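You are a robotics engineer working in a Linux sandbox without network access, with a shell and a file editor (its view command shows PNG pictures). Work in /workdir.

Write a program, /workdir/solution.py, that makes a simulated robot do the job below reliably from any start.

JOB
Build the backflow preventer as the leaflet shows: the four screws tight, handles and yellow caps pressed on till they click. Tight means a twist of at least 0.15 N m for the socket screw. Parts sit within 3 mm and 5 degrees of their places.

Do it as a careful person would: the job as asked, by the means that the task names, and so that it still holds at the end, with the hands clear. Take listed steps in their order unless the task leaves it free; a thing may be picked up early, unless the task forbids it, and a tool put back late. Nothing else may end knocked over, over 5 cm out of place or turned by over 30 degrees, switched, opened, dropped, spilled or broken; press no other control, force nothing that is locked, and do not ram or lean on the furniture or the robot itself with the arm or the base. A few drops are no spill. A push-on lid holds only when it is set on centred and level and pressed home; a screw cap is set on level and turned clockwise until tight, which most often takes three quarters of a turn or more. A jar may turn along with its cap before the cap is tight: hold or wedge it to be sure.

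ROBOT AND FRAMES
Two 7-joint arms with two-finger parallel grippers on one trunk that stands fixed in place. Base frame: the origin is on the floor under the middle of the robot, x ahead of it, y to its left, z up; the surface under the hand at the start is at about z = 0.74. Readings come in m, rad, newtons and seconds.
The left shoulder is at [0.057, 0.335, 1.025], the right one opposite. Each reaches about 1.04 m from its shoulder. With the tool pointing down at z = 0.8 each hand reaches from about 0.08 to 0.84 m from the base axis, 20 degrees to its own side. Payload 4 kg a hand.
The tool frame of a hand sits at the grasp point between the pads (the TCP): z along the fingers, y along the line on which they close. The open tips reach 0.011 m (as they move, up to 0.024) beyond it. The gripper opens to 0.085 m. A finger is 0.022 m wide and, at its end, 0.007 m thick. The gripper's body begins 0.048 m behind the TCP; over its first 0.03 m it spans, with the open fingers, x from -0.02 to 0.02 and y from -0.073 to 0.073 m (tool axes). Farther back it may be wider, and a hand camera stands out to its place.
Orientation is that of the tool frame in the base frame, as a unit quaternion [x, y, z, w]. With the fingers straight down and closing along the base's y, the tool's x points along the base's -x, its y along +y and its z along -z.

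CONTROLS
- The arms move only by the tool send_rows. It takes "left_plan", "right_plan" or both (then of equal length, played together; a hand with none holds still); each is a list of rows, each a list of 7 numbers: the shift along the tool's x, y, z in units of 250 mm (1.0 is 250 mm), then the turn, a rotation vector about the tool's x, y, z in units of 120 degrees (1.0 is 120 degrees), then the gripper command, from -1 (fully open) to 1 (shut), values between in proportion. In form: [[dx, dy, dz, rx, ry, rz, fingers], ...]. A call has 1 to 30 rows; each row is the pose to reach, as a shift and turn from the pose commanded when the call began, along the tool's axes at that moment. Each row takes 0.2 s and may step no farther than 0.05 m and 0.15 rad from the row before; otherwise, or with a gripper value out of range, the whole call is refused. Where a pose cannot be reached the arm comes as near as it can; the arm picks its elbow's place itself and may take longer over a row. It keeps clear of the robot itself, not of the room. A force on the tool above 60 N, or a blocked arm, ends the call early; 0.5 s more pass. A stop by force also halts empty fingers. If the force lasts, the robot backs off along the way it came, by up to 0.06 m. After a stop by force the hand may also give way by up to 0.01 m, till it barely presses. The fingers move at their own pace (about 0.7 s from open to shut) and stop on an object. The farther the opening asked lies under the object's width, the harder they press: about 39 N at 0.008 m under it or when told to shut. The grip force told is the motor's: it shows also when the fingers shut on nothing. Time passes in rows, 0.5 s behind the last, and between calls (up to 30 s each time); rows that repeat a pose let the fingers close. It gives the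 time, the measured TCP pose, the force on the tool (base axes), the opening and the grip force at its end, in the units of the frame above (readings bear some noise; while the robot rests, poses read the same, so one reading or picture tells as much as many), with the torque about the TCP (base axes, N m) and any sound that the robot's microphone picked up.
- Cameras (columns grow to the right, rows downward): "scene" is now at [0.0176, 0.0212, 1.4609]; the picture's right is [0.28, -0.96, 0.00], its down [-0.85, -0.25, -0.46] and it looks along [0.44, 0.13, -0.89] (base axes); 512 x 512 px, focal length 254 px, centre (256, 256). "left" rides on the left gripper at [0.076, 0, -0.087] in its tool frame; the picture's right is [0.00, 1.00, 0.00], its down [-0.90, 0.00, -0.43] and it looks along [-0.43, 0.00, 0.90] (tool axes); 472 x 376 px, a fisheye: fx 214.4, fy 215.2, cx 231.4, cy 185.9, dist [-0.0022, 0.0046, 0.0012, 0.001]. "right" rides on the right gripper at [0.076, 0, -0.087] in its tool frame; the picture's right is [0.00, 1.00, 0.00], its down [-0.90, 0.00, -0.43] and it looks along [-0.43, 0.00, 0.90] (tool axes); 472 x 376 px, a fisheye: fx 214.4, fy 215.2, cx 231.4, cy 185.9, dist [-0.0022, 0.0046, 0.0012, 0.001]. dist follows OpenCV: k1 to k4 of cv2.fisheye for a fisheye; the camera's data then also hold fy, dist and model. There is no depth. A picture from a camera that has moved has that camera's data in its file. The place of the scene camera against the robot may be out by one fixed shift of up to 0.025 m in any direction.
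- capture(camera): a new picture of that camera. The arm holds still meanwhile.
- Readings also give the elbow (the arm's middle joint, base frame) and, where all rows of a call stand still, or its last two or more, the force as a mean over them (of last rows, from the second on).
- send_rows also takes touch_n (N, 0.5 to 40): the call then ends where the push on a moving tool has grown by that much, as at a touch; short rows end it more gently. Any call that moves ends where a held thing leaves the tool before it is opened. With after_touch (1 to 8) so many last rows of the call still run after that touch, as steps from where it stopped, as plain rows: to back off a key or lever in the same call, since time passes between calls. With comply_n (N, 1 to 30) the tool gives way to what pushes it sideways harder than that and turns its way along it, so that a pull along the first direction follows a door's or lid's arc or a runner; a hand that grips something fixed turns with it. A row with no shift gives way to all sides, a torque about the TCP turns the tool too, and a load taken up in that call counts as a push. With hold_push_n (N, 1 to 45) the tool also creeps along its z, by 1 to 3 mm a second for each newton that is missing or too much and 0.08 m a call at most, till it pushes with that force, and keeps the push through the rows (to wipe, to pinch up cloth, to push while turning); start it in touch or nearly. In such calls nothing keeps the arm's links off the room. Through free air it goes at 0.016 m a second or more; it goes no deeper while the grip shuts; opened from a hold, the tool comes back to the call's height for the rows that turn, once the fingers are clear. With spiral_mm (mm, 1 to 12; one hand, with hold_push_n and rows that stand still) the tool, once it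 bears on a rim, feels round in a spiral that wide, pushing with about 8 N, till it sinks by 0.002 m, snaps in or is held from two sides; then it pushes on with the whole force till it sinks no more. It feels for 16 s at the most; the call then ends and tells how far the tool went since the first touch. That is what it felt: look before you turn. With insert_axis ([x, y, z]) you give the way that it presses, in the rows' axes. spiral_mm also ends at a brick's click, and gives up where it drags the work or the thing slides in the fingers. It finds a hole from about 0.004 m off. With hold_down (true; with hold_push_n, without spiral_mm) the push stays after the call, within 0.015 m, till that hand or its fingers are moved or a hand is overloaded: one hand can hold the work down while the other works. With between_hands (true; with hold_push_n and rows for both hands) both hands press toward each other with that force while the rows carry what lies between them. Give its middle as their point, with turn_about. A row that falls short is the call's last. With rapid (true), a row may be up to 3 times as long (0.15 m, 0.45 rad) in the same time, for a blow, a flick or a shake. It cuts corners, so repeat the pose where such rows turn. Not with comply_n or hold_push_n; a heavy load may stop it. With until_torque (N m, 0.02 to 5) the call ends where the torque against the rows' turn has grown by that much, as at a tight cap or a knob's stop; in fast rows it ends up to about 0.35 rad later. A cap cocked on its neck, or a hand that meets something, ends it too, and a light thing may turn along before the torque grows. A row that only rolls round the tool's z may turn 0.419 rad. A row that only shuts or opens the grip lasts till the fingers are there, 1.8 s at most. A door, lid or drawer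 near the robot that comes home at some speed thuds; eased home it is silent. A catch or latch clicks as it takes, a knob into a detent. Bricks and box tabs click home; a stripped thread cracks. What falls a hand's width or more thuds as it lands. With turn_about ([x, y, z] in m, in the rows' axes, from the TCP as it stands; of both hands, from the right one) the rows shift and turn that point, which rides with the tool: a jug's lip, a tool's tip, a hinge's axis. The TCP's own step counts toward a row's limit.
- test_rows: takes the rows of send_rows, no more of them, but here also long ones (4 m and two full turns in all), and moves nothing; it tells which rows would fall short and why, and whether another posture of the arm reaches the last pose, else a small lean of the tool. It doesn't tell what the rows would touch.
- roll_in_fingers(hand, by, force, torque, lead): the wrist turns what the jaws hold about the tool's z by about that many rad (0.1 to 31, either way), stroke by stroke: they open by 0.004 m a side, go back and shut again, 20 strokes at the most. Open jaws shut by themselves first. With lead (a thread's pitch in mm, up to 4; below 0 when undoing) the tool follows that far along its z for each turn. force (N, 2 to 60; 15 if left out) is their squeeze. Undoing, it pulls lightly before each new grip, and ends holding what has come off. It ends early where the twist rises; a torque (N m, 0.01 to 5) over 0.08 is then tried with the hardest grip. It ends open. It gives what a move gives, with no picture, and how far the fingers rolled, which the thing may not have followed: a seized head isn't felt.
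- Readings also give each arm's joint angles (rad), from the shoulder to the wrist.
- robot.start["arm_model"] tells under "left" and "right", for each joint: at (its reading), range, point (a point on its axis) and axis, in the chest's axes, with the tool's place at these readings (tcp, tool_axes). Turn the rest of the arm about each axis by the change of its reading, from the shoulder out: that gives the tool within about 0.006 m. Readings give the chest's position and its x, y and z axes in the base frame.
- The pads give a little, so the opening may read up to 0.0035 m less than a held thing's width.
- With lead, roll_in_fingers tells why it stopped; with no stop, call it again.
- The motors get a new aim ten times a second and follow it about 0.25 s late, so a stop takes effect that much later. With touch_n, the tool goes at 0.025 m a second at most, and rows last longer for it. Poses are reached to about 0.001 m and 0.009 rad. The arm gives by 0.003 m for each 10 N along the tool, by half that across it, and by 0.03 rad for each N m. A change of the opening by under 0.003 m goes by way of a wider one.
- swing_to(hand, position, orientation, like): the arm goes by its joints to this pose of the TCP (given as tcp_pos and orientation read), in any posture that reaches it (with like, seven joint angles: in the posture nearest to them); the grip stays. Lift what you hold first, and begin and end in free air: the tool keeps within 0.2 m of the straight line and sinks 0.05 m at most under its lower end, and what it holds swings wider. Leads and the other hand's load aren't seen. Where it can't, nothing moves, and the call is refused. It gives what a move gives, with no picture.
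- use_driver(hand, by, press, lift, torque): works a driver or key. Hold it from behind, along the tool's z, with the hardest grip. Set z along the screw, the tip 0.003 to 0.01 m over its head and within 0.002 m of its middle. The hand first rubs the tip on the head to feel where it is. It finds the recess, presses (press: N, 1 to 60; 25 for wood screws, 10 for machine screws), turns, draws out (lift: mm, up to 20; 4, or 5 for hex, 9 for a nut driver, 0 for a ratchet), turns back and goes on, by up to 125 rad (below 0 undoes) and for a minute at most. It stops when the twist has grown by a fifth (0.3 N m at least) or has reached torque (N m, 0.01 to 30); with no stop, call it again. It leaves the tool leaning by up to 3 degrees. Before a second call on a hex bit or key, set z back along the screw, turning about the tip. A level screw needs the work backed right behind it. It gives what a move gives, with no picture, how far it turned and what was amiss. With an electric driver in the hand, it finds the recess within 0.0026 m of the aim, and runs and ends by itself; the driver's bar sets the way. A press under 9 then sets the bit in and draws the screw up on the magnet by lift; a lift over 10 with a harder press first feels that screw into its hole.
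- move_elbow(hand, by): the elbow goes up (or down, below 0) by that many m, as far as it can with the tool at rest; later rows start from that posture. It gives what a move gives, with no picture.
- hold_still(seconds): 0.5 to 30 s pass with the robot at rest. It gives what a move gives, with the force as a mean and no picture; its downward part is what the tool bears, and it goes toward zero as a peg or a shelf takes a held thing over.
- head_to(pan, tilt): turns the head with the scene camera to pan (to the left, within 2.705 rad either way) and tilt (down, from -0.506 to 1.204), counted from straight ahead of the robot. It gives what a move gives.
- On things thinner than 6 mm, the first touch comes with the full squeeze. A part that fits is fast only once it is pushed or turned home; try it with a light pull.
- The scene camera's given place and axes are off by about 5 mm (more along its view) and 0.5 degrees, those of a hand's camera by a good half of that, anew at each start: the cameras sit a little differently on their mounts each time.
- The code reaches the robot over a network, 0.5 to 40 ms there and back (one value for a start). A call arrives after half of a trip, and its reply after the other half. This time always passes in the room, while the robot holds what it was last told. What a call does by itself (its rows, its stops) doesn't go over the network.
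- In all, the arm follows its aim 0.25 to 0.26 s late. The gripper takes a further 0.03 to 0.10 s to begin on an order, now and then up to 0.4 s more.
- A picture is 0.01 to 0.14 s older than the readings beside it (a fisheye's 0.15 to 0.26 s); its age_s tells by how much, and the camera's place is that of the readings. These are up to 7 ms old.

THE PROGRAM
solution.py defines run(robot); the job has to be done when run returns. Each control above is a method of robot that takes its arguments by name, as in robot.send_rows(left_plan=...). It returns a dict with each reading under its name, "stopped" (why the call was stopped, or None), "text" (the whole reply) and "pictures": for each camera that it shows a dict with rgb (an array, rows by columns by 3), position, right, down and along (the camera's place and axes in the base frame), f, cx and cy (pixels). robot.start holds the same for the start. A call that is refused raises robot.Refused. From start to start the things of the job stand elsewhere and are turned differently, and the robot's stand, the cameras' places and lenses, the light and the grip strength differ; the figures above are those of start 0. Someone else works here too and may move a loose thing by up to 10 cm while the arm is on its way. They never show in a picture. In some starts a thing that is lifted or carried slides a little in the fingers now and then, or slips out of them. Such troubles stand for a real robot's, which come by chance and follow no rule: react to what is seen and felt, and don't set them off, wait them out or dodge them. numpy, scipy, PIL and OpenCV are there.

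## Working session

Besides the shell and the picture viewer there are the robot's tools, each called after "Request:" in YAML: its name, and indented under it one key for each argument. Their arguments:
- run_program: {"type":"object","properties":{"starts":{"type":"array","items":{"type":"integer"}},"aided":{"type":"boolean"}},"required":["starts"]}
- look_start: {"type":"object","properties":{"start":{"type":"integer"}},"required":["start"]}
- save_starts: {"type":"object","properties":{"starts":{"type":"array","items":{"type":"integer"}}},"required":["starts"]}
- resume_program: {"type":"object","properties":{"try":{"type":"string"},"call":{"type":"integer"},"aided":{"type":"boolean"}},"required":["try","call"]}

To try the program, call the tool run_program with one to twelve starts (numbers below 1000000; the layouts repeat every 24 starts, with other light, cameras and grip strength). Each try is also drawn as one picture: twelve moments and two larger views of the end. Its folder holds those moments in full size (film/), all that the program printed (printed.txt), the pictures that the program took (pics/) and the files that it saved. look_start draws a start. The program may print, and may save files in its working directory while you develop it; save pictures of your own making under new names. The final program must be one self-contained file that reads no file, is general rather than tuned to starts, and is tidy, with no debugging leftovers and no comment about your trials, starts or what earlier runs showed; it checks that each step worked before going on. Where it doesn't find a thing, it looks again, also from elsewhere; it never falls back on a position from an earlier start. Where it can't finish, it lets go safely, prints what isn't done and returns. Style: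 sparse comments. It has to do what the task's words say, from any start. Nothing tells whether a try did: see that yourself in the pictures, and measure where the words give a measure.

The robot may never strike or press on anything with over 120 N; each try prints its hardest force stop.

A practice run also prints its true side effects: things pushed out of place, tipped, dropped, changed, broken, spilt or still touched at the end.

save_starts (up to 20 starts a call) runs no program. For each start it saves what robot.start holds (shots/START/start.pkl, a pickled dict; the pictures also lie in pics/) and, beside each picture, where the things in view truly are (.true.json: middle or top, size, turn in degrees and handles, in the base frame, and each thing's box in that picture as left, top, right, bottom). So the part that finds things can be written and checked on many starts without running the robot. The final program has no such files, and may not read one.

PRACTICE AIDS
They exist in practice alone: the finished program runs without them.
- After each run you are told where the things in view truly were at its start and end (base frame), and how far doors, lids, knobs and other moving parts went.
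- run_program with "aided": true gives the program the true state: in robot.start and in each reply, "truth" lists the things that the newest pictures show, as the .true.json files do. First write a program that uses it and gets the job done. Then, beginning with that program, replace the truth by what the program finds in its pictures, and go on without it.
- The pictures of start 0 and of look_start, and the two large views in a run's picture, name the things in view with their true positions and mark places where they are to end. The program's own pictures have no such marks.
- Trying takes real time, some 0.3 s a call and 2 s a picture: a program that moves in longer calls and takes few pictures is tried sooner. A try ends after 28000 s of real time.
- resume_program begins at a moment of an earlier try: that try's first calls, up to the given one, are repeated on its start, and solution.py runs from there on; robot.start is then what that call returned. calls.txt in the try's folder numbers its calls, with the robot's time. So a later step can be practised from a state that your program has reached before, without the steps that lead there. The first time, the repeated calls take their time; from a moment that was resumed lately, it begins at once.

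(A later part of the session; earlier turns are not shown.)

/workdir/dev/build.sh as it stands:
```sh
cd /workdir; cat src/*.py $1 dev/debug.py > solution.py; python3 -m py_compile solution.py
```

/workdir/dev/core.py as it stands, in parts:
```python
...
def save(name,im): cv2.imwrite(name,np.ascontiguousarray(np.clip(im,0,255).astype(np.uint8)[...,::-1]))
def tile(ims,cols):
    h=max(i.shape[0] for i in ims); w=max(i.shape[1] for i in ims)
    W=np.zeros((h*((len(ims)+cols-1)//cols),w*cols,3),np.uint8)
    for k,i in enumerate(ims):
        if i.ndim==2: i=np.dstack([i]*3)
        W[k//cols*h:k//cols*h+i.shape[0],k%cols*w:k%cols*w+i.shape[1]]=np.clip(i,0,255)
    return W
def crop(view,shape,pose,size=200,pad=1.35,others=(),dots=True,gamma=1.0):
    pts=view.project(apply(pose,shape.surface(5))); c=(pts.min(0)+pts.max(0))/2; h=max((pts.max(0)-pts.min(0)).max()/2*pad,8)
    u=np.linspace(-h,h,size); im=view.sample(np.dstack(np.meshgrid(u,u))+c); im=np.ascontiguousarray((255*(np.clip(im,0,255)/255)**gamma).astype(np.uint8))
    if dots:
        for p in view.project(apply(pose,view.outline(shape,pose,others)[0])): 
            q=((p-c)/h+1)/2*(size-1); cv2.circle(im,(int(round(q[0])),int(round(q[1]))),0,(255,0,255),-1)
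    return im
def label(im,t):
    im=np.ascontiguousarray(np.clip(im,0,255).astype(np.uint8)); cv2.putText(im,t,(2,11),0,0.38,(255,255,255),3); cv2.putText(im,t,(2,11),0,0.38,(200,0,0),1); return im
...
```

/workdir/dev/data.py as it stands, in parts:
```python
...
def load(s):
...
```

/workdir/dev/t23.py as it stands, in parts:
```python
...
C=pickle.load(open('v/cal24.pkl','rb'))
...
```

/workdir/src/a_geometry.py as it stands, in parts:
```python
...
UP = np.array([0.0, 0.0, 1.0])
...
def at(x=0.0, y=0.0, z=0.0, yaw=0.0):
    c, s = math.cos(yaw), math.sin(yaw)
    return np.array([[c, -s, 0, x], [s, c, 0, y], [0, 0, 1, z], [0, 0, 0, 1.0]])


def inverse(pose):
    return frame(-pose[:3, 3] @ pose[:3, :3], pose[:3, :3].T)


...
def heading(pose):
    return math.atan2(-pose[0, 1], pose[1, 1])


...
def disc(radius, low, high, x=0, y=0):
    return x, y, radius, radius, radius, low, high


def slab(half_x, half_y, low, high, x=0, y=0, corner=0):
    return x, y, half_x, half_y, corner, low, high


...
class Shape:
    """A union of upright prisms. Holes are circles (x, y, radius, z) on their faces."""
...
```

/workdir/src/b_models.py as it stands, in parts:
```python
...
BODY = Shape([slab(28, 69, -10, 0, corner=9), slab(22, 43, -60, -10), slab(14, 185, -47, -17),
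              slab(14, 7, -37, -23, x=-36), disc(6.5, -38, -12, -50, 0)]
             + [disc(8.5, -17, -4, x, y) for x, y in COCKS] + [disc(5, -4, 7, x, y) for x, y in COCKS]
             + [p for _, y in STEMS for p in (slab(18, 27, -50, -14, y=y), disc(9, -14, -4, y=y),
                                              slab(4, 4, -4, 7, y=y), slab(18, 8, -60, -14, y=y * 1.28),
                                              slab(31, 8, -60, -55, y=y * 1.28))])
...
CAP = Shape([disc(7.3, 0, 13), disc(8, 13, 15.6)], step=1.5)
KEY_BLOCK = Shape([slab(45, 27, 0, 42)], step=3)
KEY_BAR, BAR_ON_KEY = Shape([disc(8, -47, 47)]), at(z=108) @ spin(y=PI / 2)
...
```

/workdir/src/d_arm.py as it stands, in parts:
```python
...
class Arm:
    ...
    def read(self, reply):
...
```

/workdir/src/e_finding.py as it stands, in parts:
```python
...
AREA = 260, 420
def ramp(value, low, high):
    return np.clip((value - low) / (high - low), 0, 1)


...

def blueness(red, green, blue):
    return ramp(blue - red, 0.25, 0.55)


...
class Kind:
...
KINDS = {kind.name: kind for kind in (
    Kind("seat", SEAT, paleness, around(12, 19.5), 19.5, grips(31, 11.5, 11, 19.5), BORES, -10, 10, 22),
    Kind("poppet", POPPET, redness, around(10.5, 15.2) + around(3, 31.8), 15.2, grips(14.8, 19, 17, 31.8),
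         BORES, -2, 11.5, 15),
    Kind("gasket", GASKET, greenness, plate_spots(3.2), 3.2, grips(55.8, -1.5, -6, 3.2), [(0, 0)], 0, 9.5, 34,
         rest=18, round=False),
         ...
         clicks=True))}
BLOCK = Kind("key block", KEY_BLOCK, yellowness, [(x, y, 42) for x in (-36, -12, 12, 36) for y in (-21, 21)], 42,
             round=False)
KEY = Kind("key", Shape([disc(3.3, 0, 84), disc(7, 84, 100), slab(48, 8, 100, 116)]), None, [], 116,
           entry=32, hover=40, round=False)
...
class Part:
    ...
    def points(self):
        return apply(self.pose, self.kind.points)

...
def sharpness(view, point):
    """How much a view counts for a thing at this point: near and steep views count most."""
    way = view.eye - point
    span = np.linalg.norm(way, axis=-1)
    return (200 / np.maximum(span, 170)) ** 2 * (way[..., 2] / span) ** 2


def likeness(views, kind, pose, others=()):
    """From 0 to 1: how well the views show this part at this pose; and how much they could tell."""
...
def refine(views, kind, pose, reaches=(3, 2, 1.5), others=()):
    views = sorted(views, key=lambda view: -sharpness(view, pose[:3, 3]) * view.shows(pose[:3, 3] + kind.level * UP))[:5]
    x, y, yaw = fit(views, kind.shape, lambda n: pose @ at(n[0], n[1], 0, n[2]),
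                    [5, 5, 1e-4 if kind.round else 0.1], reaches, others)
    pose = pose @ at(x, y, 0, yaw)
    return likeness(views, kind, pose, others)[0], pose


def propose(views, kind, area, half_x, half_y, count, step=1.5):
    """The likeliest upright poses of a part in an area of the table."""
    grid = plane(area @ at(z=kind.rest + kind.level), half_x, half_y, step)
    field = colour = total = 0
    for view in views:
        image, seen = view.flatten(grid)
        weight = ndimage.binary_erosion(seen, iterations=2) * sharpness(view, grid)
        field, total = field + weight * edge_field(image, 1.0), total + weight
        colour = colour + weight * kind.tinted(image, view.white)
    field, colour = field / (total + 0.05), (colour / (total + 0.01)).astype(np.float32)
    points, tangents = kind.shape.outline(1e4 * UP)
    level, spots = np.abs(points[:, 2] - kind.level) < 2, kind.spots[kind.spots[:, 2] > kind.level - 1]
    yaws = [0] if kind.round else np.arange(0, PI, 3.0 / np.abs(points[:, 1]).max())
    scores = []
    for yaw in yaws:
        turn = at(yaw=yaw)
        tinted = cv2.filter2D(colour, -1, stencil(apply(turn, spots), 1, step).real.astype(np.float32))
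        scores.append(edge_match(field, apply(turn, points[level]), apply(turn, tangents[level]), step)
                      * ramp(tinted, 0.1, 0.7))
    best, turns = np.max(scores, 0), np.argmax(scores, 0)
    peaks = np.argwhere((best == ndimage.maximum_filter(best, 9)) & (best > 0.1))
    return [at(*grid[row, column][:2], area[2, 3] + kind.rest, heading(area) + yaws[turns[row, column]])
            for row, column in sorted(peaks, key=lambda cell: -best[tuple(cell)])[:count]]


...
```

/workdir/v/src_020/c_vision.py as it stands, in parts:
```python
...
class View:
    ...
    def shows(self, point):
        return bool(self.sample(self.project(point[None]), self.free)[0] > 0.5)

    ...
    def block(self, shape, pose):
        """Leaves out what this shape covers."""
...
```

```bash
cd /workdir; sed -n 1,300p src/g_job.py
```

```text
# ---------------------------------------------------------------- the job

CRUISE = 150.0
PITCH = 1.25
STROKE = 1.35
SEATED = -8.5
KEY_STROKE = 1.3
SNUG, TIGHT = 0.1, 0.23
SEARCH = [(0, 0, 0)] * 2 + [(radius * math.cos(a), radius * math.sin(a), 0)
                            for radius, count in ((0.8, 5), (1.5, 8), (2.3, 11)) for a in 2 * PI * np.arange(count) / count]


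class Missing(Failed):
    """A part is not where it was seen."""


@dataclass
class Load:
    part: Part
    held: np.ndarray    # its pose in the hand
    width: float


class Job:
    def __init__(self, robot):
        self.robot = robot
        self.arms = [Arm(robot, "left"), Arm(robot, "right")]
        self.arm = self.carried = None
        self.body = self.leaflet = None
        self.loose, self.fitted = [], []
        self.clutter = np.zeros((0, 3))

    # -- moving about

    @property
    def table(self):
        return self.body @ at(z=-FLANGE_HEIGHT)

    def rise(self, below=25.0):
        """Lifts the hand till what reaches this far under the TCP is above everything on the bench."""
        height = self.table[2, 3] + CRUISE + below
        if self.arm.pose[2, 3] < height - 5:
            self.arm.level(height, 18)

    def use(self, arm):
        if self.arm not in (arm, None):
            self.rise()
            self.arm.glide(self.arm.rest_pose())
        self.arm = arm

    def travel(self, arm, goal, below=25.0):
        self.use(arm)
        self.rise(below)
        high = shifted(goal, max(self.table[2, 3] + CRUISE + below - goal[2, 3], 0) * UP)
        arm.follow(arm.across(arm.pulled_in(high)), settle=0)
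        arm.raise_elbow()
        arm.follow([arm.pulled_in(pose) for pose in between(high, goal, 12)])

    # -- looking

    def view_from(self, arm, pose):
        self.use(arm)
        arm.glide(self.body @ pose)
        return arm.look()

    def sweep(self, arm, offset=0):
        """Pictures of the whole bench: its front, the body and what lies behind it."""
        rows = [y + offset for y in (170, -20, -220)][::arm.sign]
        spots = ([(-210, y, 190, -0.15) for y in rows] + [(-70, y, 190, -0.2) for y in rows[::-1]]
                 + [(-30, side * 110 * arm.sign - 20 + offset, 200, -0.55) for side in (1, -1)])
        arm.aim_fingers(OPEN)
        return [self.view_from(arm, tool(spot[:3], PI, spot[3]) @ frame(-CAMERA)) for spot in spots]

    def circle(self, arm):
        """Pictures of the flange from all sides."""
        ahead = arm.azimuth(self.body[:3, 3]) - heading(self.body)
        spots = ((180, -0.3, -30, -90, 75), (250, 0, -10, -20, 55), (180, -0.1, -35, 0, 55), (110, 0, -10, 10, 55),
                 (50, 0, -10, -10, 60), (140, -0.2, -25, 90, 75), (180, -0.2, -150, 100, 150))
        return [self.view_from(arm, tool((x, y * arm.sign, z), ahead + math.radians(yaw) * arm.sign, tilt))
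                for yaw, tilt, x, y, z in spots]

    def spot_body(self):
        for head in (None, (0.0, 0.9), (0.5, 0.9), (-0.5, 0.9)):
            if head:
                self.robot.head_to(pan=head[0], tilt=head[1])
            score, self.body = find_body(View(self.robot.capture(camera="scene")["pictures"]["scene"]))
            log('body', '%.2f' % score, self.body[:3, 3])  #D
            if score > 0.15:
                return
        raise Failed("the body was not found")

    def survey(self):
        for arm in self.arms:
            arm.move(shifted(arm.pose, (-60, 0, 40)))
            arm.unfold()
        self.spot_body()
        first, second = sorted(self.arms, key=lambda arm: np.linalg.norm(arm.shoulder - self.body[:3, 3]))
        for offset in (0, 40, -40):
            views = self.sweep(first, offset)
            score, body = find_flange(views[3:], self.body)
            log('flange', '%.2f' % score, body[:3, 3])  #D
            if score > 0.15:
                break
        else:
            raise Failed("the body's flange was not found")
        self.body = body
        close = self.circle(first)
        self.body = calibrate(views[3:] + close, self.body, first.mount, [10, 10, 5, 0.05])
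        others = self.circle(second)
        calibrate(others, self.body, second.mount, [0.5, 0.5, 0.5, 0.005])
        log('calibrated', self.body[:3, 3], '%.2f' % np.degrees(heading(self.body)), first.mount * [1, 1, 1, 1e3, 1e3, 1e3], second.mount * [1, 1, 1, 1e3, 1e3, 1e3])  #D
        if abs(self.table[2, 3] - TABLE) < 3:
            self.body[2, 3] = TABLE + FLANGE_HEIGHT
        foot = find_leaflet(views[3:], self.body)[1]
        self.leaflet = plane(foot @ spin(y=LEAFLET_LEAN - PI / 2) @ at(165, 0), 165, 300, 7).reshape(-1, 3)
        self.take_stock(views + close + others[-1:])

    def built(self):
        return [(BODY, self.body)] + [(part.kind.shape, part.pose) for part in self.fitted]

    def open_places(self, kind):
        places = [self.body @ at(x, y, kind.home) for x, y in kind.places]
        return [place for place in places
                if not any(part.kind is kind and distance(part.pose, place) < 12 for part in self.fitted)]

    def take_stock(self, views):
        area = self.table @ at(-90, -70)
        for view, (shape, pose) in product(views, self.built()):
            view.block(shape, pose)
        self.loose = find_parts(views, area, {BLOCK: 1} | {kind: len(self.open_places(kind)) for kind in KINDS.values()})
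        for view, part in product(views, self.loose):
            view.block(part.kind.shape, part.pose)
        self.clutter = find_clutter(views, area)

    def surroundings(self, centre, without=None):
        known = [apply(self.body, BODY_POINTS), self.leaflet]
        known += [part.points for part in self.loose + self.fitted if part is not without]
        return Surroundings(np.vstack(known), self.clutter, centre[:3, 3])

    # -- choosing

    def grasps(self, part, *choices, without=None):
        return grasps(self.arms, part, self.built(), self.surroundings(part.pose, without or part), *choices)

    def releases(self, kind, grips):
        return [releases(self.arms, kind, place, self.surroundings(place), grips) for place in self.open_places(kind)]

    def plan(self, kind):
        """The next part of this kind, where it goes (None: out of its corner) and how."""
        parts, places = [part for part in self.loose if part.kind is kind], self.open_places(kind)
        if not parts:
            raise Missing(f"no {kind.name} was found")
        puts = self.releases(kind, kind.plain_grips)
        picks = [self.grasps(part, kind.plain_grips) for part in parts]
        options = [[combine(pick, put, self.arm) for put in puts] for pick in picks]
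        costs = np.minimum([[option.cost for option in row] for row in options], 30)
        i, j = min(zip(*linear_sum_assignment(costs)), key=lambda pair: costs[pair])
        part = parts[i]
        if costs[i, j] < 10:
            return part, places[j], options[i][j]
        grips, picks, puts = self.all_ways(part)
        choices = [(place, combine(picks, put, self.arm)) for place, put in zip(places, puts)]
        if not kind.rest and cheapest(option for _, option in choices).cost > 12:
            choices += self.relays(part, grips, picks, puts)
            if cheapest(picks.values()).cost > 10 and kind.points[:, 2].max() < 25:
                drag = best_drag(self.arms, part, self.surroundings(part.pose, part))
                choices.append((None, replace(drag, cost=drag.cost + 18)))
        place, option = min(choices, key=lambda choice: choice[1].cost)
        if option.cost == math.inf:
            raise Failed(f"no hand can take a {kind.name} to its place")
        return part, place, option

    def all_ways(self, part):
        """The grips worth a thought on an awkward part, with their picks and releases."""
        picks = self.grasps(part, part.kind.grips, (14, 7))
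        ranked = sorted(picks, key=lambda key: picks[key].cost + key[1].cost)
        good = [grip for arm, grip in ranked[:16] if picks[arm, grip].cost < math.inf]
        grips = [grip for grip in part.kind.grips if grip.plain or grip in good]
        return grips, picks, self.releases(part.kind, grips)

    def relays(self, part, grips, picks, puts):
        """Free spots on the bench where a hand can leave the part for a better grip."""
        kind, around = part.kind, self.surroundings(self.table @ at(-160, 0), part)
        spots = [self.table @ at(x, y) for x, y in product(range(-260, -80, 25), range(-125, 126, 25))]
        spots.sort(key=lambda spot: abs(spot[1, 3]) + abs(spot[0, 3] - 450))
        free = (spot for spot in spots if min(around.clearances(Shape([disc(30, 0, 80)]), spot, 10)) > 3)
        choices = []
        for spot, yaw in product(islice(free, 0, 6, 2), [0] if kind.round else np.arange(6) * PI / 6):
            there = self.grasps(Part(kind, spot @ at(yaw=yaw)), grips, without=part)
            first = combine(picks, there, self.arm, 0.3)
            second = cheapest(combine(there, put, first.arm) for put in puts)
            choices.append((spot @ at(yaw=yaw), replace(first, cost=first.cost + second.cost + 3)))
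        return choices

    def early_moves(self):
        """Moves to free spots for the parts that the cover would shut in."""
        cover = Part(KINDS["cover"], self.open_places(KINDS["cover"])[0])
        for part in list(self.loose):
            if part.kind.name in ("screw", "handle", "cap") and distance(part.pose, self.table) < 130:
                self.fitted.append(cover)
                later = cheapest(self.grasps(part, part.kind.plain_grips).values()).cost
                if later > 10:
                    later = cheapest(self.grasps(part, part.kind.grips, (14, 7)).values()).cost
                self.fitted.remove(cover)
                if later > 10:
                    grips, picks, puts = self.all_ways(part)
                    if cheapest(picks.values()).cost < min(later - 4, 16):
                        yield part, *min(self.relays(part, grips, picks, puts), key=lambda choice: choice[1].cost)

    # -- one part

    def look_closely(self, arm, part):
        """Finds the part anew in a picture from close by."""
        kind, view = part.kind, arm.look()
        if hidden(part, view.eye, self.built()) > 0.5:
            log('   close look: hidden')  #D
            return np.eye(4)
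        score, pose = refine([view], kind, part.pose, (6, 4, 3, 2, 1.5), self.built())
        log('   close look', '%.2f' % score, (pose - part.pose)[:2, 3], '%.1f' % np.degrees(heading(pose) - heading(part.pose)))  #D
        if score < 0.25 or distance(pose, part.pose) > 4:
            raise Missing(f"the {kind.name} is not where it was")
        moved, part.pose = pose @ inverse(part.pose), pose
        return moved

    def reach_in(self, arm, pose):
        """Advances the fingers gently; what stops them is kept in mind."""
        arm.move(pose, 5, touch_n=5, settle=0)
        if arm.stopped:
            tips = [(0, side * (arm.gap / 2 + 4), fingertip(arm.gap)) for side in (-1, 1)]
            self.clutter = np.vstack([self.clutter, apply(arm.pose, tips)])
            arm.move(arm.pose @ at(z=-30), 8)
            raise Failed("something is in the fingers' way")

    def pick(self, part, option):
        """Grips and lifts the part and returns its pose in the hand."""
        kind, arm = part.kind, option.arm
        self.use(arm)
        arm.aim_fingers(option.width + option.margin)
        self.travel(arm, option.grasp @ at(z=-LOOK_BACK))
        grasp = self.look_closely(arm, part) @ option.grasp
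        self.reach_in(arm, grasp)
        arm.align(grasp, (0, 0, 20), 0.8)
        arm.fingers(0)
        if not -4.5 < arm.gap - option.width < 2:
            arm.fingers(option.width + option.margin)
            arm.move(grasp @ at(z=-LOOK_BACK), 8)
            raise Missing(f"the fingers missed the {kind.name}")
        held = inverse(arm.pose) @ part.pose
        held[1, 3] = 0
        self.loose.remove(part)
        self.carried = Load(part, held, option.width)
        if kind.rest:
            self.clutter = np.vstack([self.clutter, part.points])
        self.in_hand()  #D
        lifted = shifted(arm.pose, 3 * UP)
        arm.follow([lifted] + between(lifted, grasp @ at(z=-LOOK_BACK), 8), 0)

    def in_hand(self):
        """The part's pose in the hand, as a new picture shows it."""
        arm, load = self.arm, self.carried
        kind, held = load.part.kind, load.held
        view, pads = arm.look(), at(z=fingertip(load.width) - 5)

        def slid(x, z, turn):
            return at(x, 0, z) @ pads @ spin(y=turn) @ inverse(pads) @ held

        if kind is KEY:
            numbers = fit([view], KEY_BAR, lambda n: arm.pose @ slid(*n) @ BAR_ON_KEY, [2, 3, 0.1], (4, 3, 2, 1.5))
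            return log('   in hand key', numbers[:2], '%.1f deg' % np.degrees(numbers[2]))  #D
        numbers = fit([view], kind.shape, lambda n: arm.pose @ slid(*n), [2, 3, 0.1], (4, 3, 2, 1.5))
        log('   in hand', kind.name, 'perp %.1f' % (numbers[:2] @ (0.82, 0.58)), numbers[:2], '%.1f deg' % np.degrees(numbers[2]), 'score %.2f %.2f' % (likeness([view], kind, arm.pose @ held)[0], likeness([view], kind, arm.pose @ slid(*numbers))[0]), 'gap %.1f' % arm.gap)  #D

    def check_hold(self):
        if self.arm.gap < self.carried.width - 5:
            raise Missing(f"the {self.carried.part.kind.name} slipped out")

    def carry(self, place, lift):
        """Takes the held part to lift above place; returns the tool's pose that has it in place."""
        release = place @ inverse(self.carried.held)
        self.travel(self.arm, shifted(release, lift * UP), release[2, 3] - place[2, 3])
        self.check_hold()
        self.in_hand()
        return release

    def release(self):
        arm = self.arm
        arm.relax()
        arm.fingers(self.carried.width + 7)
        self.carried = None
        arm.level(arm.pose[2, 3] + 45, 6, 2)

    def set_down(self, place):
        part = self.carried.part
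        self.arm.move(shifted(self.carry(place, 20), -3 * UP), 2, touch_n=4, settle=0)
        part.pose = place
        self.loose.append(part)
        self.release()
```

```bash
cd /workdir; sed -n 301,600p src/g_job.py
```

```text
    def insert(self, place):
        """Lowers the held part home, feeling round for the way wherever it meets a rim."""
        arm, load, kind = self.arm, self.carried, self.carried.part.kind
        release = self.carry(place, kind.hover + 8)
        tips = apply(inverse(load.held), [(x, 0, fingertip(load.width)) for x in (-11, 11)])
        overhang = max(0, -tips[:, 2].min())

        def height():
            return (arm.pose @ load.held)[2, 3] - place[2, 3]

        def push(line, start, end, force):
            lifts = np.linspace(start, end, math.ceil((start - end) / 1.5) + 1)
            arm.follow([shifted(line, lift * UP) for lift in lifts], 1, touch_n=force)
            log('   push %.1f' % height(), ((arm.pose @ load.held) - place)[:2, 3], arm.force, extra(arm.reply)[:200] * kind.clicks)  #D
            self.check_hold()

        arm.move(shifted(release, (kind.entry + 2) * UP), 5, touch_n=5, settle=0)
        barrier = max(kind.entry, height() - 2.5)
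        for aside in SEARCH:
            line = shifted(release, aside)
            push(line, barrier + 1.5, barrier - 2.4, 4)
            if height() < barrier - 1.2:
                push(line, height() - 1, -5, 15 if kind.clicks else 6)
                if height() < 1 + overhang:
                    return
                barrier = height()
            elif height() > barrier + 0.7:
                barrier = height()
        raise Failed(f"the {kind.name} does not go in")

    def drag(self, part, option):
        arm = option.arm
        self.use(arm)
        arm.aim_fingers(0)
        self.travel(arm, option.grasp @ at(z=-LOOK_BACK))
        press = self.look_closely(arm, part) @ option.grasp
        self.reach_in(arm, shifted(press, 3 * UP))
        arm.move(shifted(press, -3 * UP), 1, touch_n=4, settle=0)
        shift = (option.release - option.grasp)[:3, 3]
        down = shifted(press, (arm.pose[2, 3] - press[2, 3] - 1.3) * UP)
        arm.follow([down] + between(down, shifted(down, shift), 3), 0)
        arm.level(arm.pose[2, 3] + 6)
        arm.move(arm.pose @ at(z=-LOOK_BACK), 10)
        views = [arm.look()]
        found = [refine(views, part.kind, pose, others=self.built())
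                 for pose in propose(views, part.kind, shifted(part.pose, 0.7 * shift), 30, 30, 3)]
        score, pose = max(found, key=lambda pair: pair[0], default=(0, None))
        if score < 0.25:
            raise Missing(f"the {part.kind.name} is not where it was drawn")
        log('   dragged', '%.2f' % score, shift, (pose - part.pose)[:2, 3])  #D
        part.pose = pose

    def inspect(self, views, part):
        """How well the views show the part in its place, and how far above that it is."""
        others = [(shape, pose) for shape, pose in self.built() if pose is not part.pose]
        numbers = fit(views, part.kind.shape, lambda n: part.pose @ at(*n), [0.3, 0.3, 4, 0.03], (5, 3, 2, 1.5), others)
        score = likeness(views, part.kind, part.pose @ at(*numbers), others)[0]
        log('   inspect', part.kind.name, '%.2f' % score, numbers[:3], '%.1f deg' % np.degrees(numbers[3]))  #D
        return score, numbers[2]

    def advance(self, part, place, option):
        """Takes a part to a place on the body or the bench; with no place, out of its corner."""
        kind = part.kind
        log('PLAN', kind.name, option.arm.side, 'cost %.1f' % option.cost, 'tilt %.2f' % math.acos(min(1, -option.grasp[2, 2])), 'w %.0f+%.0f' % (option.width, option.margin), (inverse(self.body) @ part.pose)[:3, 3], '->', place if place is None else (inverse(self.body) @ place)[:3, 3])  #D
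        if place is None:
            return self.drag(part, option)
        self.pick(part, option)
        turn = heading(option.release @ self.carried.held) - heading(place)
        place = place @ at(yaw=turn if kind.round else PI * round(turn / PI))
        if place[2, 3] < self.table[2, 3] + 1:
            return self.set_down(place)
        self.insert(place)
        self.release()
        part.pose = place
        self.inspect([self.arm.look()], part)
        self.fitted.append(part)

    def let_go(self):
        """Puts back what the hand still holds."""
        if self.carried and self.arm.gap > self.carried.width - 5:
            self.set_down(self.carried.part.pose)
        self.carried = None
        self.rise()

    def fit_all(self, kind):
        troubles = 0
        for _ in range(5 * len(kind.places) + 4):
            if not self.open_places(kind):
                return
            try:
                self.advance(*self.plan(kind))
            except Failed as trouble:
                log('TROUBLE', trouble)  #D
                troubles += 1
                if troubles > 3:
                    raise
                self.let_go()
                if isinstance(trouble, Missing):
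                    self.take_stock(self.sweep(self.arm, (0, 40, -40)[troubles % 3]))
        raise Failed(f"a {kind.name} could not be fitted")

    # -- screws

    def driving_pose(self, screw):
        """The arm that stands straightest over the screw, and its pose at the start of a stroke beside the dome."""
        head = apply(screw.pose, (0, 0, 29))
        dome = min((apply(self.body, (*bore, 0)) - head for bore in BORES), key=np.linalg.norm)
        for tilt in np.arange(0, 0.4, 0.02):
            poses = {}
            for arm in self.arms:
                ahead = arm.azimuth(head) + PI
                roll = wrapped(2 * (ahead - math.atan2(dome[1], dome[0]))) / 2
                poses[arm] = tool(head, ahead, -tilt) @ at(z=-20.5, yaw=roll - STROKE / 2)
            able = [arm for arm in self.arms if arm.spare_reach(shifted(poses[arm], 20 * UP)) > 0]
            if able:
                arm = self.arm if self.arm in able else max(able, key=lambda a: a.spare_reach(poses[a]))
                return arm, poses[arm]
        raise Failed("a screw is out of reach")

    def take_head(self, screw):
        arm, start = self.driving_pose(screw)
        log('HEAD', arm.side, 'tilt %.2f' % math.acos(min(1, -start[2, 2])), start[:3, 3])  #D
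        self.use(arm)
        arm.aim_fingers(19)
        self.travel(arm, shifted(start, 20 * UP))
        self.reach_in(arm, start)
        return arm, start

    def twist(self, arm, start, torque):
        """One stroke of the fingers; tells whether the screw resisted with this torque."""
        arm.align(start, (0, 0, 20), 0.8)
        arm.fingers(0)
        if arm.gap < 9:
            raise Failed("the fingers missed a screw's head")
        arm.roll(STROKE, until_torque=torque)
        resisted = bool(arm.stopped)
        arm.fingers(19)
        arm.move(start, settle=0)
        log('   twist', torque, resisted)  #D
        return resisted

    def run_down(self, screw):
        arm, start = self.take_head(screw)
        lead = PITCH * STROKE / (2 * PI)
        while screw.pose[2, 3] > self.body[2, 3] + SEATED + lead:
            arm.align(start, (0, 0, 20), 0.8)
            arm.ratchet(3, STROKE, lead)
            screw.pose, start = shifted(screw.pose, -3 * lead * UP), shifted(start, -3 * lead * UP)
        if not any(self.twist(arm, start, SNUG) for _ in range(15)):
            raise Failed("a screw does not come down")
        screw.pose[2, 3] = self.body[2, 3] + SEATED
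        log('   snug', self.true_screw(arm, screw))  #D

    def tighten_by_hand(self, screw):
        arm, start = self.take_head(screw)
        tight = any(self.twist(arm, start, TIGHT) for _ in range(3))
        log('   by hand', tight, self.true_screw(arm, screw))  #D
        return tight

    def key_hold(self, key, screws):
        """The arm and the tool's pose on the key that reach it and all these screws."""
        options = []
        for arm, tilt in product(self.arms, (0, 0.15, 0.3, 0.45, 0.6)):
            hold = tool((0, 0, 108), 0, -tilt) @ at(z=-6)
            facing = at(yaw=PI * (math.cos(heading(key) - arm.azimuth(key[:3, 3])) > 0))
            poses = [key @ facing @ at(z=lift) @ hold for lift in (0, 50)]
            poses += [self.key_on(arm, screw) @ at(z=lift, yaw=side * KEY_STROKE / 2) @ hold
                      for screw in screws for side in (-1, 0, 1) for lift in (0, 18)]
            options.append(Option(posture_cost(arm, poses) + 4 * tilt, arm, facing @ hold, 16, 18))
        option = cheapest(options)
        if option.cost == math.inf:
            raise Failed("no hand can take the key to the screws")
        return option

    @staticmethod
    def key_on(arm, screw):
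        top = apply(screw.pose, (0, 0, 33))
        return at(*top, arm.azimuth(top) + PI)

    def take_key(self, screws):
        block = next((part for part in self.loose if part.kind is BLOCK), None)
        if block is None:
            raise Missing("the key was not found")
        option = self.key_hold(block.pose @ at(z=10), screws)
        arm, hold = option.arm, option.grasp
        log('KEY', arm.side, 'cost %.1f' % option.cost, 'tilt %.2f' % math.acos(min(1, -hold[2, 2])))  #D
        self.use(arm)
        arm.aim_fingers(option.width + option.margin)
        self.travel(arm, block.pose @ at(z=10) @ hold @ at(z=-LOOK_BACK))
        self.look_closely(arm, block)
        key = block.pose @ at(z=10)
        x, y, yaw = fit([arm.look()], KEY_BAR, lambda n: key @ at(n[0], n[1], 0, n[2]) @ BAR_ON_KEY, [3, 3, 0.05],
                        (5, 4, 3, 2, 1.5))
        log('   bar', np.array([x, y, np.degrees(yaw)]), key[:3, 3])  #D
        key = key @ at(x, y, 0, yaw)
        self.reach_in(arm, key @ hold)
        arm.align(key @ hold, tolerance=0.4)
        arm.fingers(0)
        if abs(arm.gap - option.width) > 3:
            arm.fingers(option.width + option.margin)
            raise Missing("the fingers missed the key")
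        key = key @ at(yaw=heading(hold))
        held = inverse(arm.pose) @ key
        held[1, 3] -= (held @ BAR_ON_KEY)[1, 3]
        self.carried = Load(Part(KEY, key), held, option.width)
        self.in_hand()  #D
        arm.move(shifted(arm.pose, 48 * UP), 4)
        return block

    def tighten_with_key(self, screw):
        """Sets the key on the head and turns it under a light push, till it has dropped in and the screw resists."""
        arm, load = self.arm, self.carried
        start = self.key_on(arm, screw) @ at(yaw=KEY_STROKE / 2)
        self.carry(start, 16)

        def hand(aside, lift, turn=0.0):
            return shifted(start, aside + lift * UP) @ at(yaw=-turn) @ inverse(load.held)

        def tip():
            return (arm.pose @ load.held - start)[:3, 3]

        places, aside = iter(np.array(SEARCH, float)), np.zeros(3)
        for _ in range(len(SEARCH) + 6):
            arm.move(hand(aside, 6), 10, settle=0)
            arm.follow([hand(aside, lift) for lift in np.arange(4.5, -7, -1.5)], 1, touch_n=4)
            self.check_hold()
            met = tip()
            arm.follow([hand(aside, met[2] - 2.5, turn) for turn in np.linspace(0, KEY_STROKE, 15)], 1,
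                       until_torque=TIGHT + 0.04)
            tight, end = bool(arm.stopped), tip()
            log('   key', met, end, arm.force, tight, '%.2f' % wrapped(heading(start) - heading(arm.pose)), arm.reply[arm.side + '_ft_torque'][2])  #D
            eased = arm.pose @ load.held @ at(yaw=0.09) @ inverse(load.held)
            arm.follow([eased, eased, shifted(eased, 4 * UP), shifted(eased, (8 - end[2]) * UP)], 0)
            if tight:
                return log('   key tight', self.true_screw(arm, screw))  #D
            if end[2] > max(met[2] - 1.5, -2.5):
                aside = next(places, aside)
        raise Failed("a screw did not come tight")

    def tighten(self):
        screws = [min((part for part in self.fitted if part.kind is KINDS["screw"]),
                      key=lambda part: distance(part.pose, self.body @ at(*hole))) for hole in SCREW_HOLES]
        screws = list(dict.fromkeys(screws))  #D
        for screw in screws:
            self.run_down(screw)
        slack = [screw for screw in screws if not self.tighten_by_hand(screw)]
        if slack:
            block = self.take_key(slack)
            try:
                for screw in slack:
                    self.tighten_with_key(screw)
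            finally:
                self.insert(self.carried.part.pose)
                self.release()
        if not slack: self.tighten_by_hand(screws[0])  #D

    def build(self):
        self.survey()
        for move in self.early_moves():
            self.advance(*move)
        for kind in KINDS.values():
            try:  #D
                self.fit_all(kind)
                if kind.name == "screw":
                    self.tighten()
            except Failed as trouble:  #D
                print('GAVE UP', trouble); log('GAVE UP', trouble); self.let_go()  #D
        self.use(None)


def run(robot):
    job = Job(robot)
    try:
        job.build()
    except Failed as trouble:
        print("Not done:", trouble)
```

```bash
cd /workdir; bash dev/build.sh; cat dev/t22.py; cat dev/data.py; cat dev/core.py; cat dev/t26.py; ls shots; python3 - <<'E'
import json,glob
for s in range(24):
    f=glob.glob(f'shots/{s}/pics/*scene*.true.json')
    if f:
        d=json.load(open(f[0]))
        d=d if isinstance(d,list) else d.get('things',d)
        print(s,[(t['name'],t.get('centre'),t.get('yaw')) for t in d if 'key' in t['name'] or 'body' in t['name']])
E
```

```text
from t23 import *
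NAMES['key block']='key block'
for s in map(int,sys.argv[1:]):
    sc,V,M,T,S=load(s); b,MM,lf=C[s][:3]; b=b.copy(); b[2,3]=800
    for k in M: M[k][:]=MM[k]
    J=Job(R(pickle.load(open(f'shots/{s}/start.pkl','rb')))); J.body=b
    t0=time.time(); J.take_stock([v for n,sd,v in V if (sd==V[0][1] or n=='front') and n!='hand']); t1=time.time()
    NAMES['tee hex key']='key block'
    wrong=[(p.kind.name,p.pose[:2,3]) for p in J.loose if not any(NAMES.get(t['name'])==p.kind.name and np.linalg.norm(np.array(t['centre'][:2])*1000-p.pose[:2,3])<3 for t in T)]
    print(s,len(J.loose),wrong,'%.0fs'%(t1-t0),flush=True)
from core import *
import os
def load(s):
    d=sorted(glob.glob(f'/workdir/runs/018_start{s}'))[-1]; S=pickle.load(open(d+'/shots.pkl','rb'))
    T={}
    for x in S:
        for t in x[5] or []: T[(t['name'],tuple(t['centre']))]=t
    for f in glob.glob(f'/workdir/shots/{s%24}/pics/*.true.json'):
        for t in json.load(open(f))['things']: T[(t['name'],tuple(t['centre']))]=t
    M={'left':np.zeros(6),'right':np.zeros(6)}
    V=[(x[0],x[1],hand_view(x[4],x[2],x[3],M[x[1]])) for x in S[1:]]
    return View(S[0][4]),V,M,list(T.values()),S
import glob,pickle,time,json,sys
for _f in sorted(glob.glob('/workdir/src/*.py')): exec(compile(open(_f).read(),_f,'exec'),globals())
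np.set_printoptions(precision=2,suppress=True,linewidth=170)
def save(name,im): cv2.imwrite(name,np.ascontiguousarray(np.clip(im,0,255).astype(np.uint8)[...,::-1]))
def tile(ims,cols):
    h=max(i.shape[0] for i in ims); w=max(i.shape[1] for i in ims)
    W=np.zeros((h*((len(ims)+cols-1)//cols),w*cols,3),np.uint8)
    for k,i in enumerate(ims):
        if i.ndim==2: i=np.dstack([i]*3)
        W[k//cols*h:k//cols*h+i.shape[0],k%cols*w:k%cols*w+i.shape[1]]=np.clip(i,0,255)
    return W
def crop(view,shape,pose,size=200,pad=1.35,others=(),dots=True,gamma=1.0):
    pts=view.project(apply(pose,shape.surface(5))); c=(pts.min(0)+pts.max(0))/2; h=max((pts.max(0)-pts.min(0)).max()/2*pad,8)
    u=np.linspace(-h,h,size); im=view.sample(np.dstack(np.meshgrid(u,u))+c); im=np.ascontiguousarray((255*(np.clip(im,0,255)/255)**gamma).astype(np.uint8))
    if dots:
        for p in view.project(apply(pose,view.outline(shape,pose,others)[0])): 
            q=((p-c)/h+1)/2*(size-1); cv2.circle(im,(int(round(q[0])),int(round(q[1]))),0,(255,0,255),-1)
    return im
def label(im,t):
    im=np.ascontiguousarray(np.clip(im,0,255).astype(np.uint8)); cv2.putText(im,t,(2,11),0,0.38,(255,255,255),3); cv2.putText(im,t,(2,11),0,0.38,(200,0,0),1); return im
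VERB=[0]
def log(*a):
    if VERB[0]: print(*a)
from t23 import *
for s in map(int,sys.argv[1:]):
    J=truejob(s); t1=time.time(); line='%d n%d'%(s,len(J.loose))
    for part,place,plan in J.early_moves():
        line+=' E:%s %s%.0f'%(part.kind.name,plan.arm and plan.arm.side[0],plan.cost); part.pose=place
    line+=' %.0fs'%(time.time()-t1)
    for kind in KINDS.values():
        line+=' |'+kind.name[:2]
        for k in range(9):
            if not J.open_places(kind): break
            try: part,place,plan=J.plan(kind)
            except Failed as e: line+=' FAIL%s'%[(inverse(J.body)@p.pose)[:2,3].round() for p in J.loose if p.kind is kind]; break
            line+=' %s%.0f/%.0f'%(plan.arm.side[0],plan.cost,math.acos(min(1,-plan.grasp[2,2]))/0.15)+'w'*(kind.name=='handle' and plan.width>30); J.arm=plan.arm
            if place is None: line+='D'; part.pose=shifted(part.pose,(plan.release-plan.grasp)[:3,3])
            elif place[2,3]<741: line+='R'; part.pose=place
            else: J.loose.remove(part); part.pose=place; J.fitted.append(part)
    print(line,'%.0fs'%(time.time()-t1),flush=True)
0
1
10
11
12
13
14
15
16
17
18
19
2
20
21
22
23
3
4
5
6
7
8
9
0 [('tee hex key', [0.498, 0.356, 0.808], -2.0)]
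1 [('tee hex key', [0.539, 0.314, 0.808], 4.0)]
2 []
3 []
4 [('tee hex key', [0.598, 0.36, 0.808], -5.0)]
5 [('tee hex key', [0.563, 0.165, 0.808], 8.0), ('key block', [0.563, 0.165, 0.761], 8.0)]
6 []
7 []
8 []
9 [('tee hex key', [0.589, 0.174, 0.808], -17.0)]
10 [('tee hex key', [0.484, 0.261, 0.808], 20.0)]
11 []
12 []
13 []
14 [('tee hex key', [0.601, 0.223, 0.808], 9.0)]
15 [('tee hex key', [0.581, 0.2, 0.808], -5.0)]
16 []
17 [('tee hex key', [0.578, 0.35, 0.808], 11.0)]
18 [('tee hex key', [0.613, 0.313, 0.808], -11.0)]
19 []
20 [('tee hex key', [0.642, 0.308, 0.808], 8.0)]
21 [('tee hex key', [0.577, 0.249, 0.808], -22.0)]
22 [('tee hex key', [0.534, 0.403, 0.808], 44.0)]
23 [('tee hex key', [0.491, 0.361, 0.808], 53.0), ('key block', [0.491, 0.361, 0.761], 53.0)]
```

```bash
cd /workdir; export OMP_NUM_THREADS=1 OPENBLAS_NUM_THREADS=1; cat dev/t23.py; cat > dev/u1.py <<'E'
from t23 import *
ims=[]
for s in map(int,sys.argv[1:]):
    sc,V,M,T,S=load(s); b,MM,lf=C[s][:3]; b=b.copy(); b[2,3]=800
    for k in M: M[k][:]=MM[k]
    views=[v for n,sd,v in V if (sd==V[0][1] or n=='front') and n!='hand']
    for v in views: v.block(BODY,b)
    t=[t for t in T if t['name'] in('tee hex key','key block')][0]
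    P=at(t['centre'][0]*1000,t['centre'][1]*1000,740,np.radians(t['yaw']))
    area=b@at(-90,-70,-60)
    print(s,'true',(inverse(b)@P)[:2,3],t['yaw'],refine(views,BLOCK,P)[0])
    for p in propose(views,BLOCK,area,*AREA,6):
        sc_,q=refine(views,BLOCK,p); print('   %.2f'%sc_,(inverse(b)@q)[:2,3],np.degrees(heading(q)))
    vs=sorted(views,key=lambda v:-sharpness(v,P[:3,3])*v.shows(P[:3,3]+42*UP))[:5]
    ims+=[label(crop(v,KEY_BLOCK,P,200),'%.2f'%likeness([v],BLOCK,P)[0]) for v in vs]
save('v/u1.png',tile(ims,5))
E
timeout 550 python3 dev/u1.py 1 5 2
```

```text
from data import *
C=pickle.load(open('v/cal24.pkl','rb'))
NAMES={'check seat':'seat','check poppet':'poppet','cover gasket':'gasket','domed cover':'cover','socket screw':'screw','wing handle':'handle','test cap':'cap'}
import data
class R:
    def __init__(s,st): s.start=st
def truejob(s):
    if not os.path.exists(f'v/T{s}.pkl'): pickle.dump(load(s)[3],open(f'v/T{s}.pkl','wb'))
    T=pickle.load(open(f'v/T{s}.pkl','rb')); b,MM,lf=C[s][:3]; b=b.copy(); b[2,3]=800
    J=Job(R(pickle.load(open(f'shots/{s}/start.pkl','rb')))); J.body=b
    J.leaflet = plane(lf @ spin(y=LEAFLET_LEAN - PI / 2) @ at(165, 0), 165, 300, 7).reshape(-1, 3)
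    for t in T:
        if t['name'] in NAMES:
            k=KINDS[NAMES[t['name']]]; p=Part(k,at(t['centre'][0]*1000,t['centre'][1]*1000,740+k.rest,np.radians(t['yaw']+90)))
            if not any(distance(p.pose,q.pose)<5 for q in J.loose): J.loose.append(p)
    return J
if __name__=='__main__':
  for s in range(12):
    J=truejob(s)
    for p in J.loose:
        q=inverse(J.body)@p.pose; d=BODY.signed_distance(apply(q,p.kind.points)).min()
        if d<12:
            sur=Surroundings(np.vstack([apply(J.body,BODY_POINTS),J.leaflet]),np.zeros((0,3)),p.pose[:3,3])
            g=grasps(J.arms,p,J.body,sur)
            print(s,p.kind.name,q[:2,3].round(),'%.0f'%np.degrees(wrapped(2*heading(q))/2),'d %.1f'%d,{(a.side[0],t):round(c[0]) for (a,t),c in g.items()} if len(g)<5 else min(round(c[0]) for c in g.values()))
1 true [ -5.64 223.64] 4.0 0.1711605120000848
   0.11 [-195.35 -307.31] -0.630139666010348
   0.13 [-162.28 -308.28] -2.353644536177495
   0.15 [-118.37 -309.37] 178.7620014904296
   0.09 [-140.58 -309.29] 176.8463419742619
   0.17 [ -5.48 224.3 ] 3.575609560928868
   0.15 [-105.61 -309.73] -0.8650451408509241
5 true [-31.93 224.7 ] 8.0 0.21980719145152466
   0.14 [-184.58 -308.13] -2.0342382674681674
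   0.19 [-122.2  -310.47] 177.86046831392687
   0.22 [-32.19 224.54] 8.321139393005943
   0.11 [-170.09 -308.64] -2.167329587320393
   0.10 [-158.56 -309.23] -0.282561884969829
   0.12 [-144.93 -309.64] -1.2532913075304635
2 true [ 13.2  237.73] 11.0 0.32923127666566193
   0.18 [-192.64 -305.8 ] 177.8018267628163
   0.33 [ 13.27 237.65] 10.835752245295351
   0.28 [-121.64 -307.72] -1.429072082545508
   0.09 [-161.28 -307.01] 177.83030325623344
   0.19 [-144.16 -307.17] 178.74987897703213
   0.16 [-176.08 -306.51] -1.9389765233343288
```

View /workdir/v/u1.png

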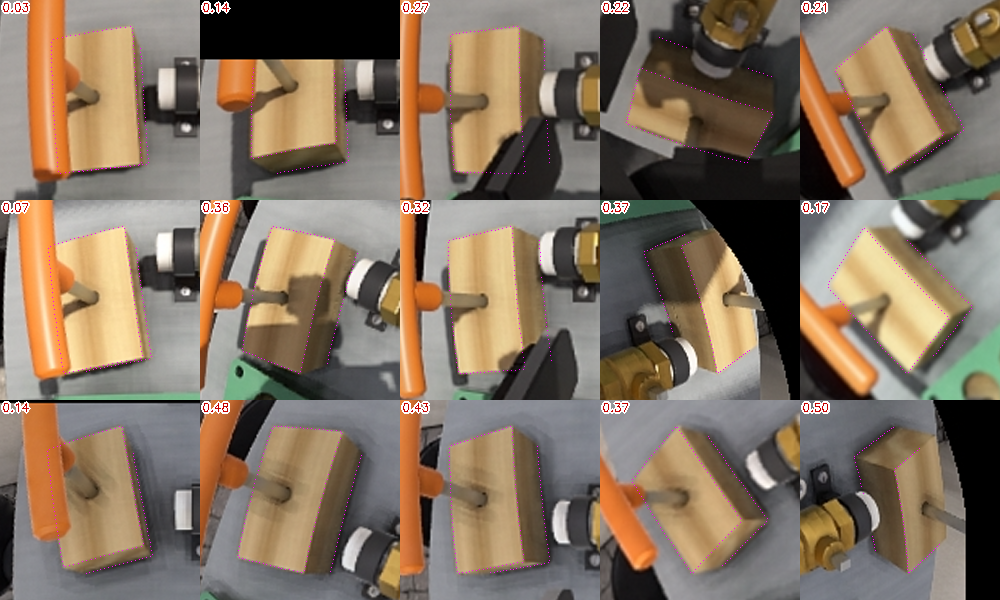

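```bash
cd /workdir; export OMP_NUM_THREADS=1 OPENBLAS_NUM_THREADS=1; python3 - <<'E'
import re
p='src/e_finding.py'; s=open(p).read()
old=s[s.index('BLOCK = Kind("key block"'):s.index('KEY = Kind("key"')]
s=s.replace(old,'''BLOCK = Kind("key in its block", KEY_IN_BLOCK, orangeness, [(x, 0, 121.5) for x in range(-36, 37, 12)], 121.5,
             round=False)
''')
s=s.replace('''def blueness(''','''def orangeness(red, green, blue):
    return ramp(red - green, 0.25, 0.45) * ramp(green - blue, 0.2, 0.45)


def blueness(''')
s=s.replace("3.0 / np.abs(points[:, 1]).max())","3.0 / np.abs(points[:, :2]).max())")
open(p,'w').write(s)
p='src/b_models.py'; s=open(p).read()
s=s.replace("KEY_BLOCK = Shape([slab(45, 27, 0, 42)], step=3)","KEY_IN_BLOCK = Shape([slab(45, 27, 0, 42), disc(3.3, 42, 94), disc(7, 94, 115), slab(48, 7.5, 114.5, 121.5)], step=3)")
open(p,'w').write(s)
E
sed -i 's/KEY_BLOCK/KEY_IN_BLOCK/' dev/u1.py; sed -i 's/ for v in vs\]/ for v in vs]*(s<2)/' dev/u1.py; sed -i 's/area,\*AREA,6)/area,*AREA,3)/' dev/u1.py; timeout 550 python3 dev/u1.py 0 1 2 3 4 5 6 7 8 9 10 11
cat > dev/u2.py <<'E'
from t23 import *
s=10
sc,V,M,T,S=load(s); b,MM,lf=C[s][:3]; b=b.copy(); b[2,3]=800
for k in M: M[k][:]=MM[k]
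views=[v for n,sd,v in V if (sd==V[0][1] or n=='front') and n!='hand']
for v in views: v.block(BODY,b)
K=KINDS['cap']; area=b@at(-90,-70,-60); ims=[]
print([(inverse(b)@at(t['centre'][0]*1000,t['centre'][1]*1000))[:2,3] for t in T if t['name']=='test cap'])
for p in propose(views,K,area,*AREA,8):
    sc_,P=refine(views,K,p); print('   %.2f'%sc_,(inverse(b)@P)[:2,3])
    vs=sorted(views,key=lambda v:-sharpness(v,P[:3,3])*v.shows(P[:3,3]+15*UP))[:6]
    ims+=[label(crop(v,CAP,P,130,2.2),'%.2f'%likeness([v],K,P)[0]) for v in vs]
save('v/u1.png',tile(ims,6))
E
timeout 300 python3 dev/u2.py
```

```text
0 true [  3.44 215.79] -2.0 0.06314298975843133
   0.06 [  2.99 215.98] -1.700853035576763
   0.27 [  2.7 208. ] -1.1626075809817953
   0.07 [-29.3  220.04] 173.6318128205444
1 true [ -5.64 223.64] 4.0 0.29567296549261995
   0.33 [ -5.51 224.47] 3.5938663934774153
   0.02 [-64.36 226.44] 173.5063013679357
2 true [ 13.2  237.73] 11.0 0.6768178196656895
   0.68 [ 13.22 237.62] 10.770802065769448
3 true [ 16.12 252.11] -8.0 0.03840081922835007
   0.29 [ 15.36 246.23] 171.5146625537272
   0.04 [ 16.38 252.54] 171.46733278259632
   0.11 [  6.04 254.13] 171.58224116094854
4 true [ 53.02 270.08] -5.0 0.010901536228585038
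   0.01 [ 53.18 270.27] 175.1402675223213
5 true [-31.93 224.7 ] 8.0 0.010397684715011662
   0.01 [-32.33 224.35] 8.433825266485947
   0.06 [-32.51 221.94] 12.175201528728516
   0.11 [-53.02 214.27] 8.401625212203673
[array([-167.88,  -26.27]), array([-260.94,   71.67]), array([-223.91,   20.69])]
   0.22 [-120.96  111.04]
   0.25 [-128.56  148.96]
   0.24 [ -95.83 -342.74]
   0.26 [ -95.68 -297.29]
   0.27 [ -84.5  -297.43]
   0.20 [ -84.74 -343.84]
   0.37 [-260.55   71.41]
   0.05 [ -69.51 -470.19]Traceback (most recent call last):
  File "/workdir/dev/u1.py", line 8, in <module>
    t=[t for t in T if t['name'] in('tee hex key','key block')][0]
      ~~~~~~~~~~~~~~~~~~~~~~~~~~~~~~~~~~~~~~~~~~~~~~~~~~~~~~~~~^^^
IndexError: list index out of range
```

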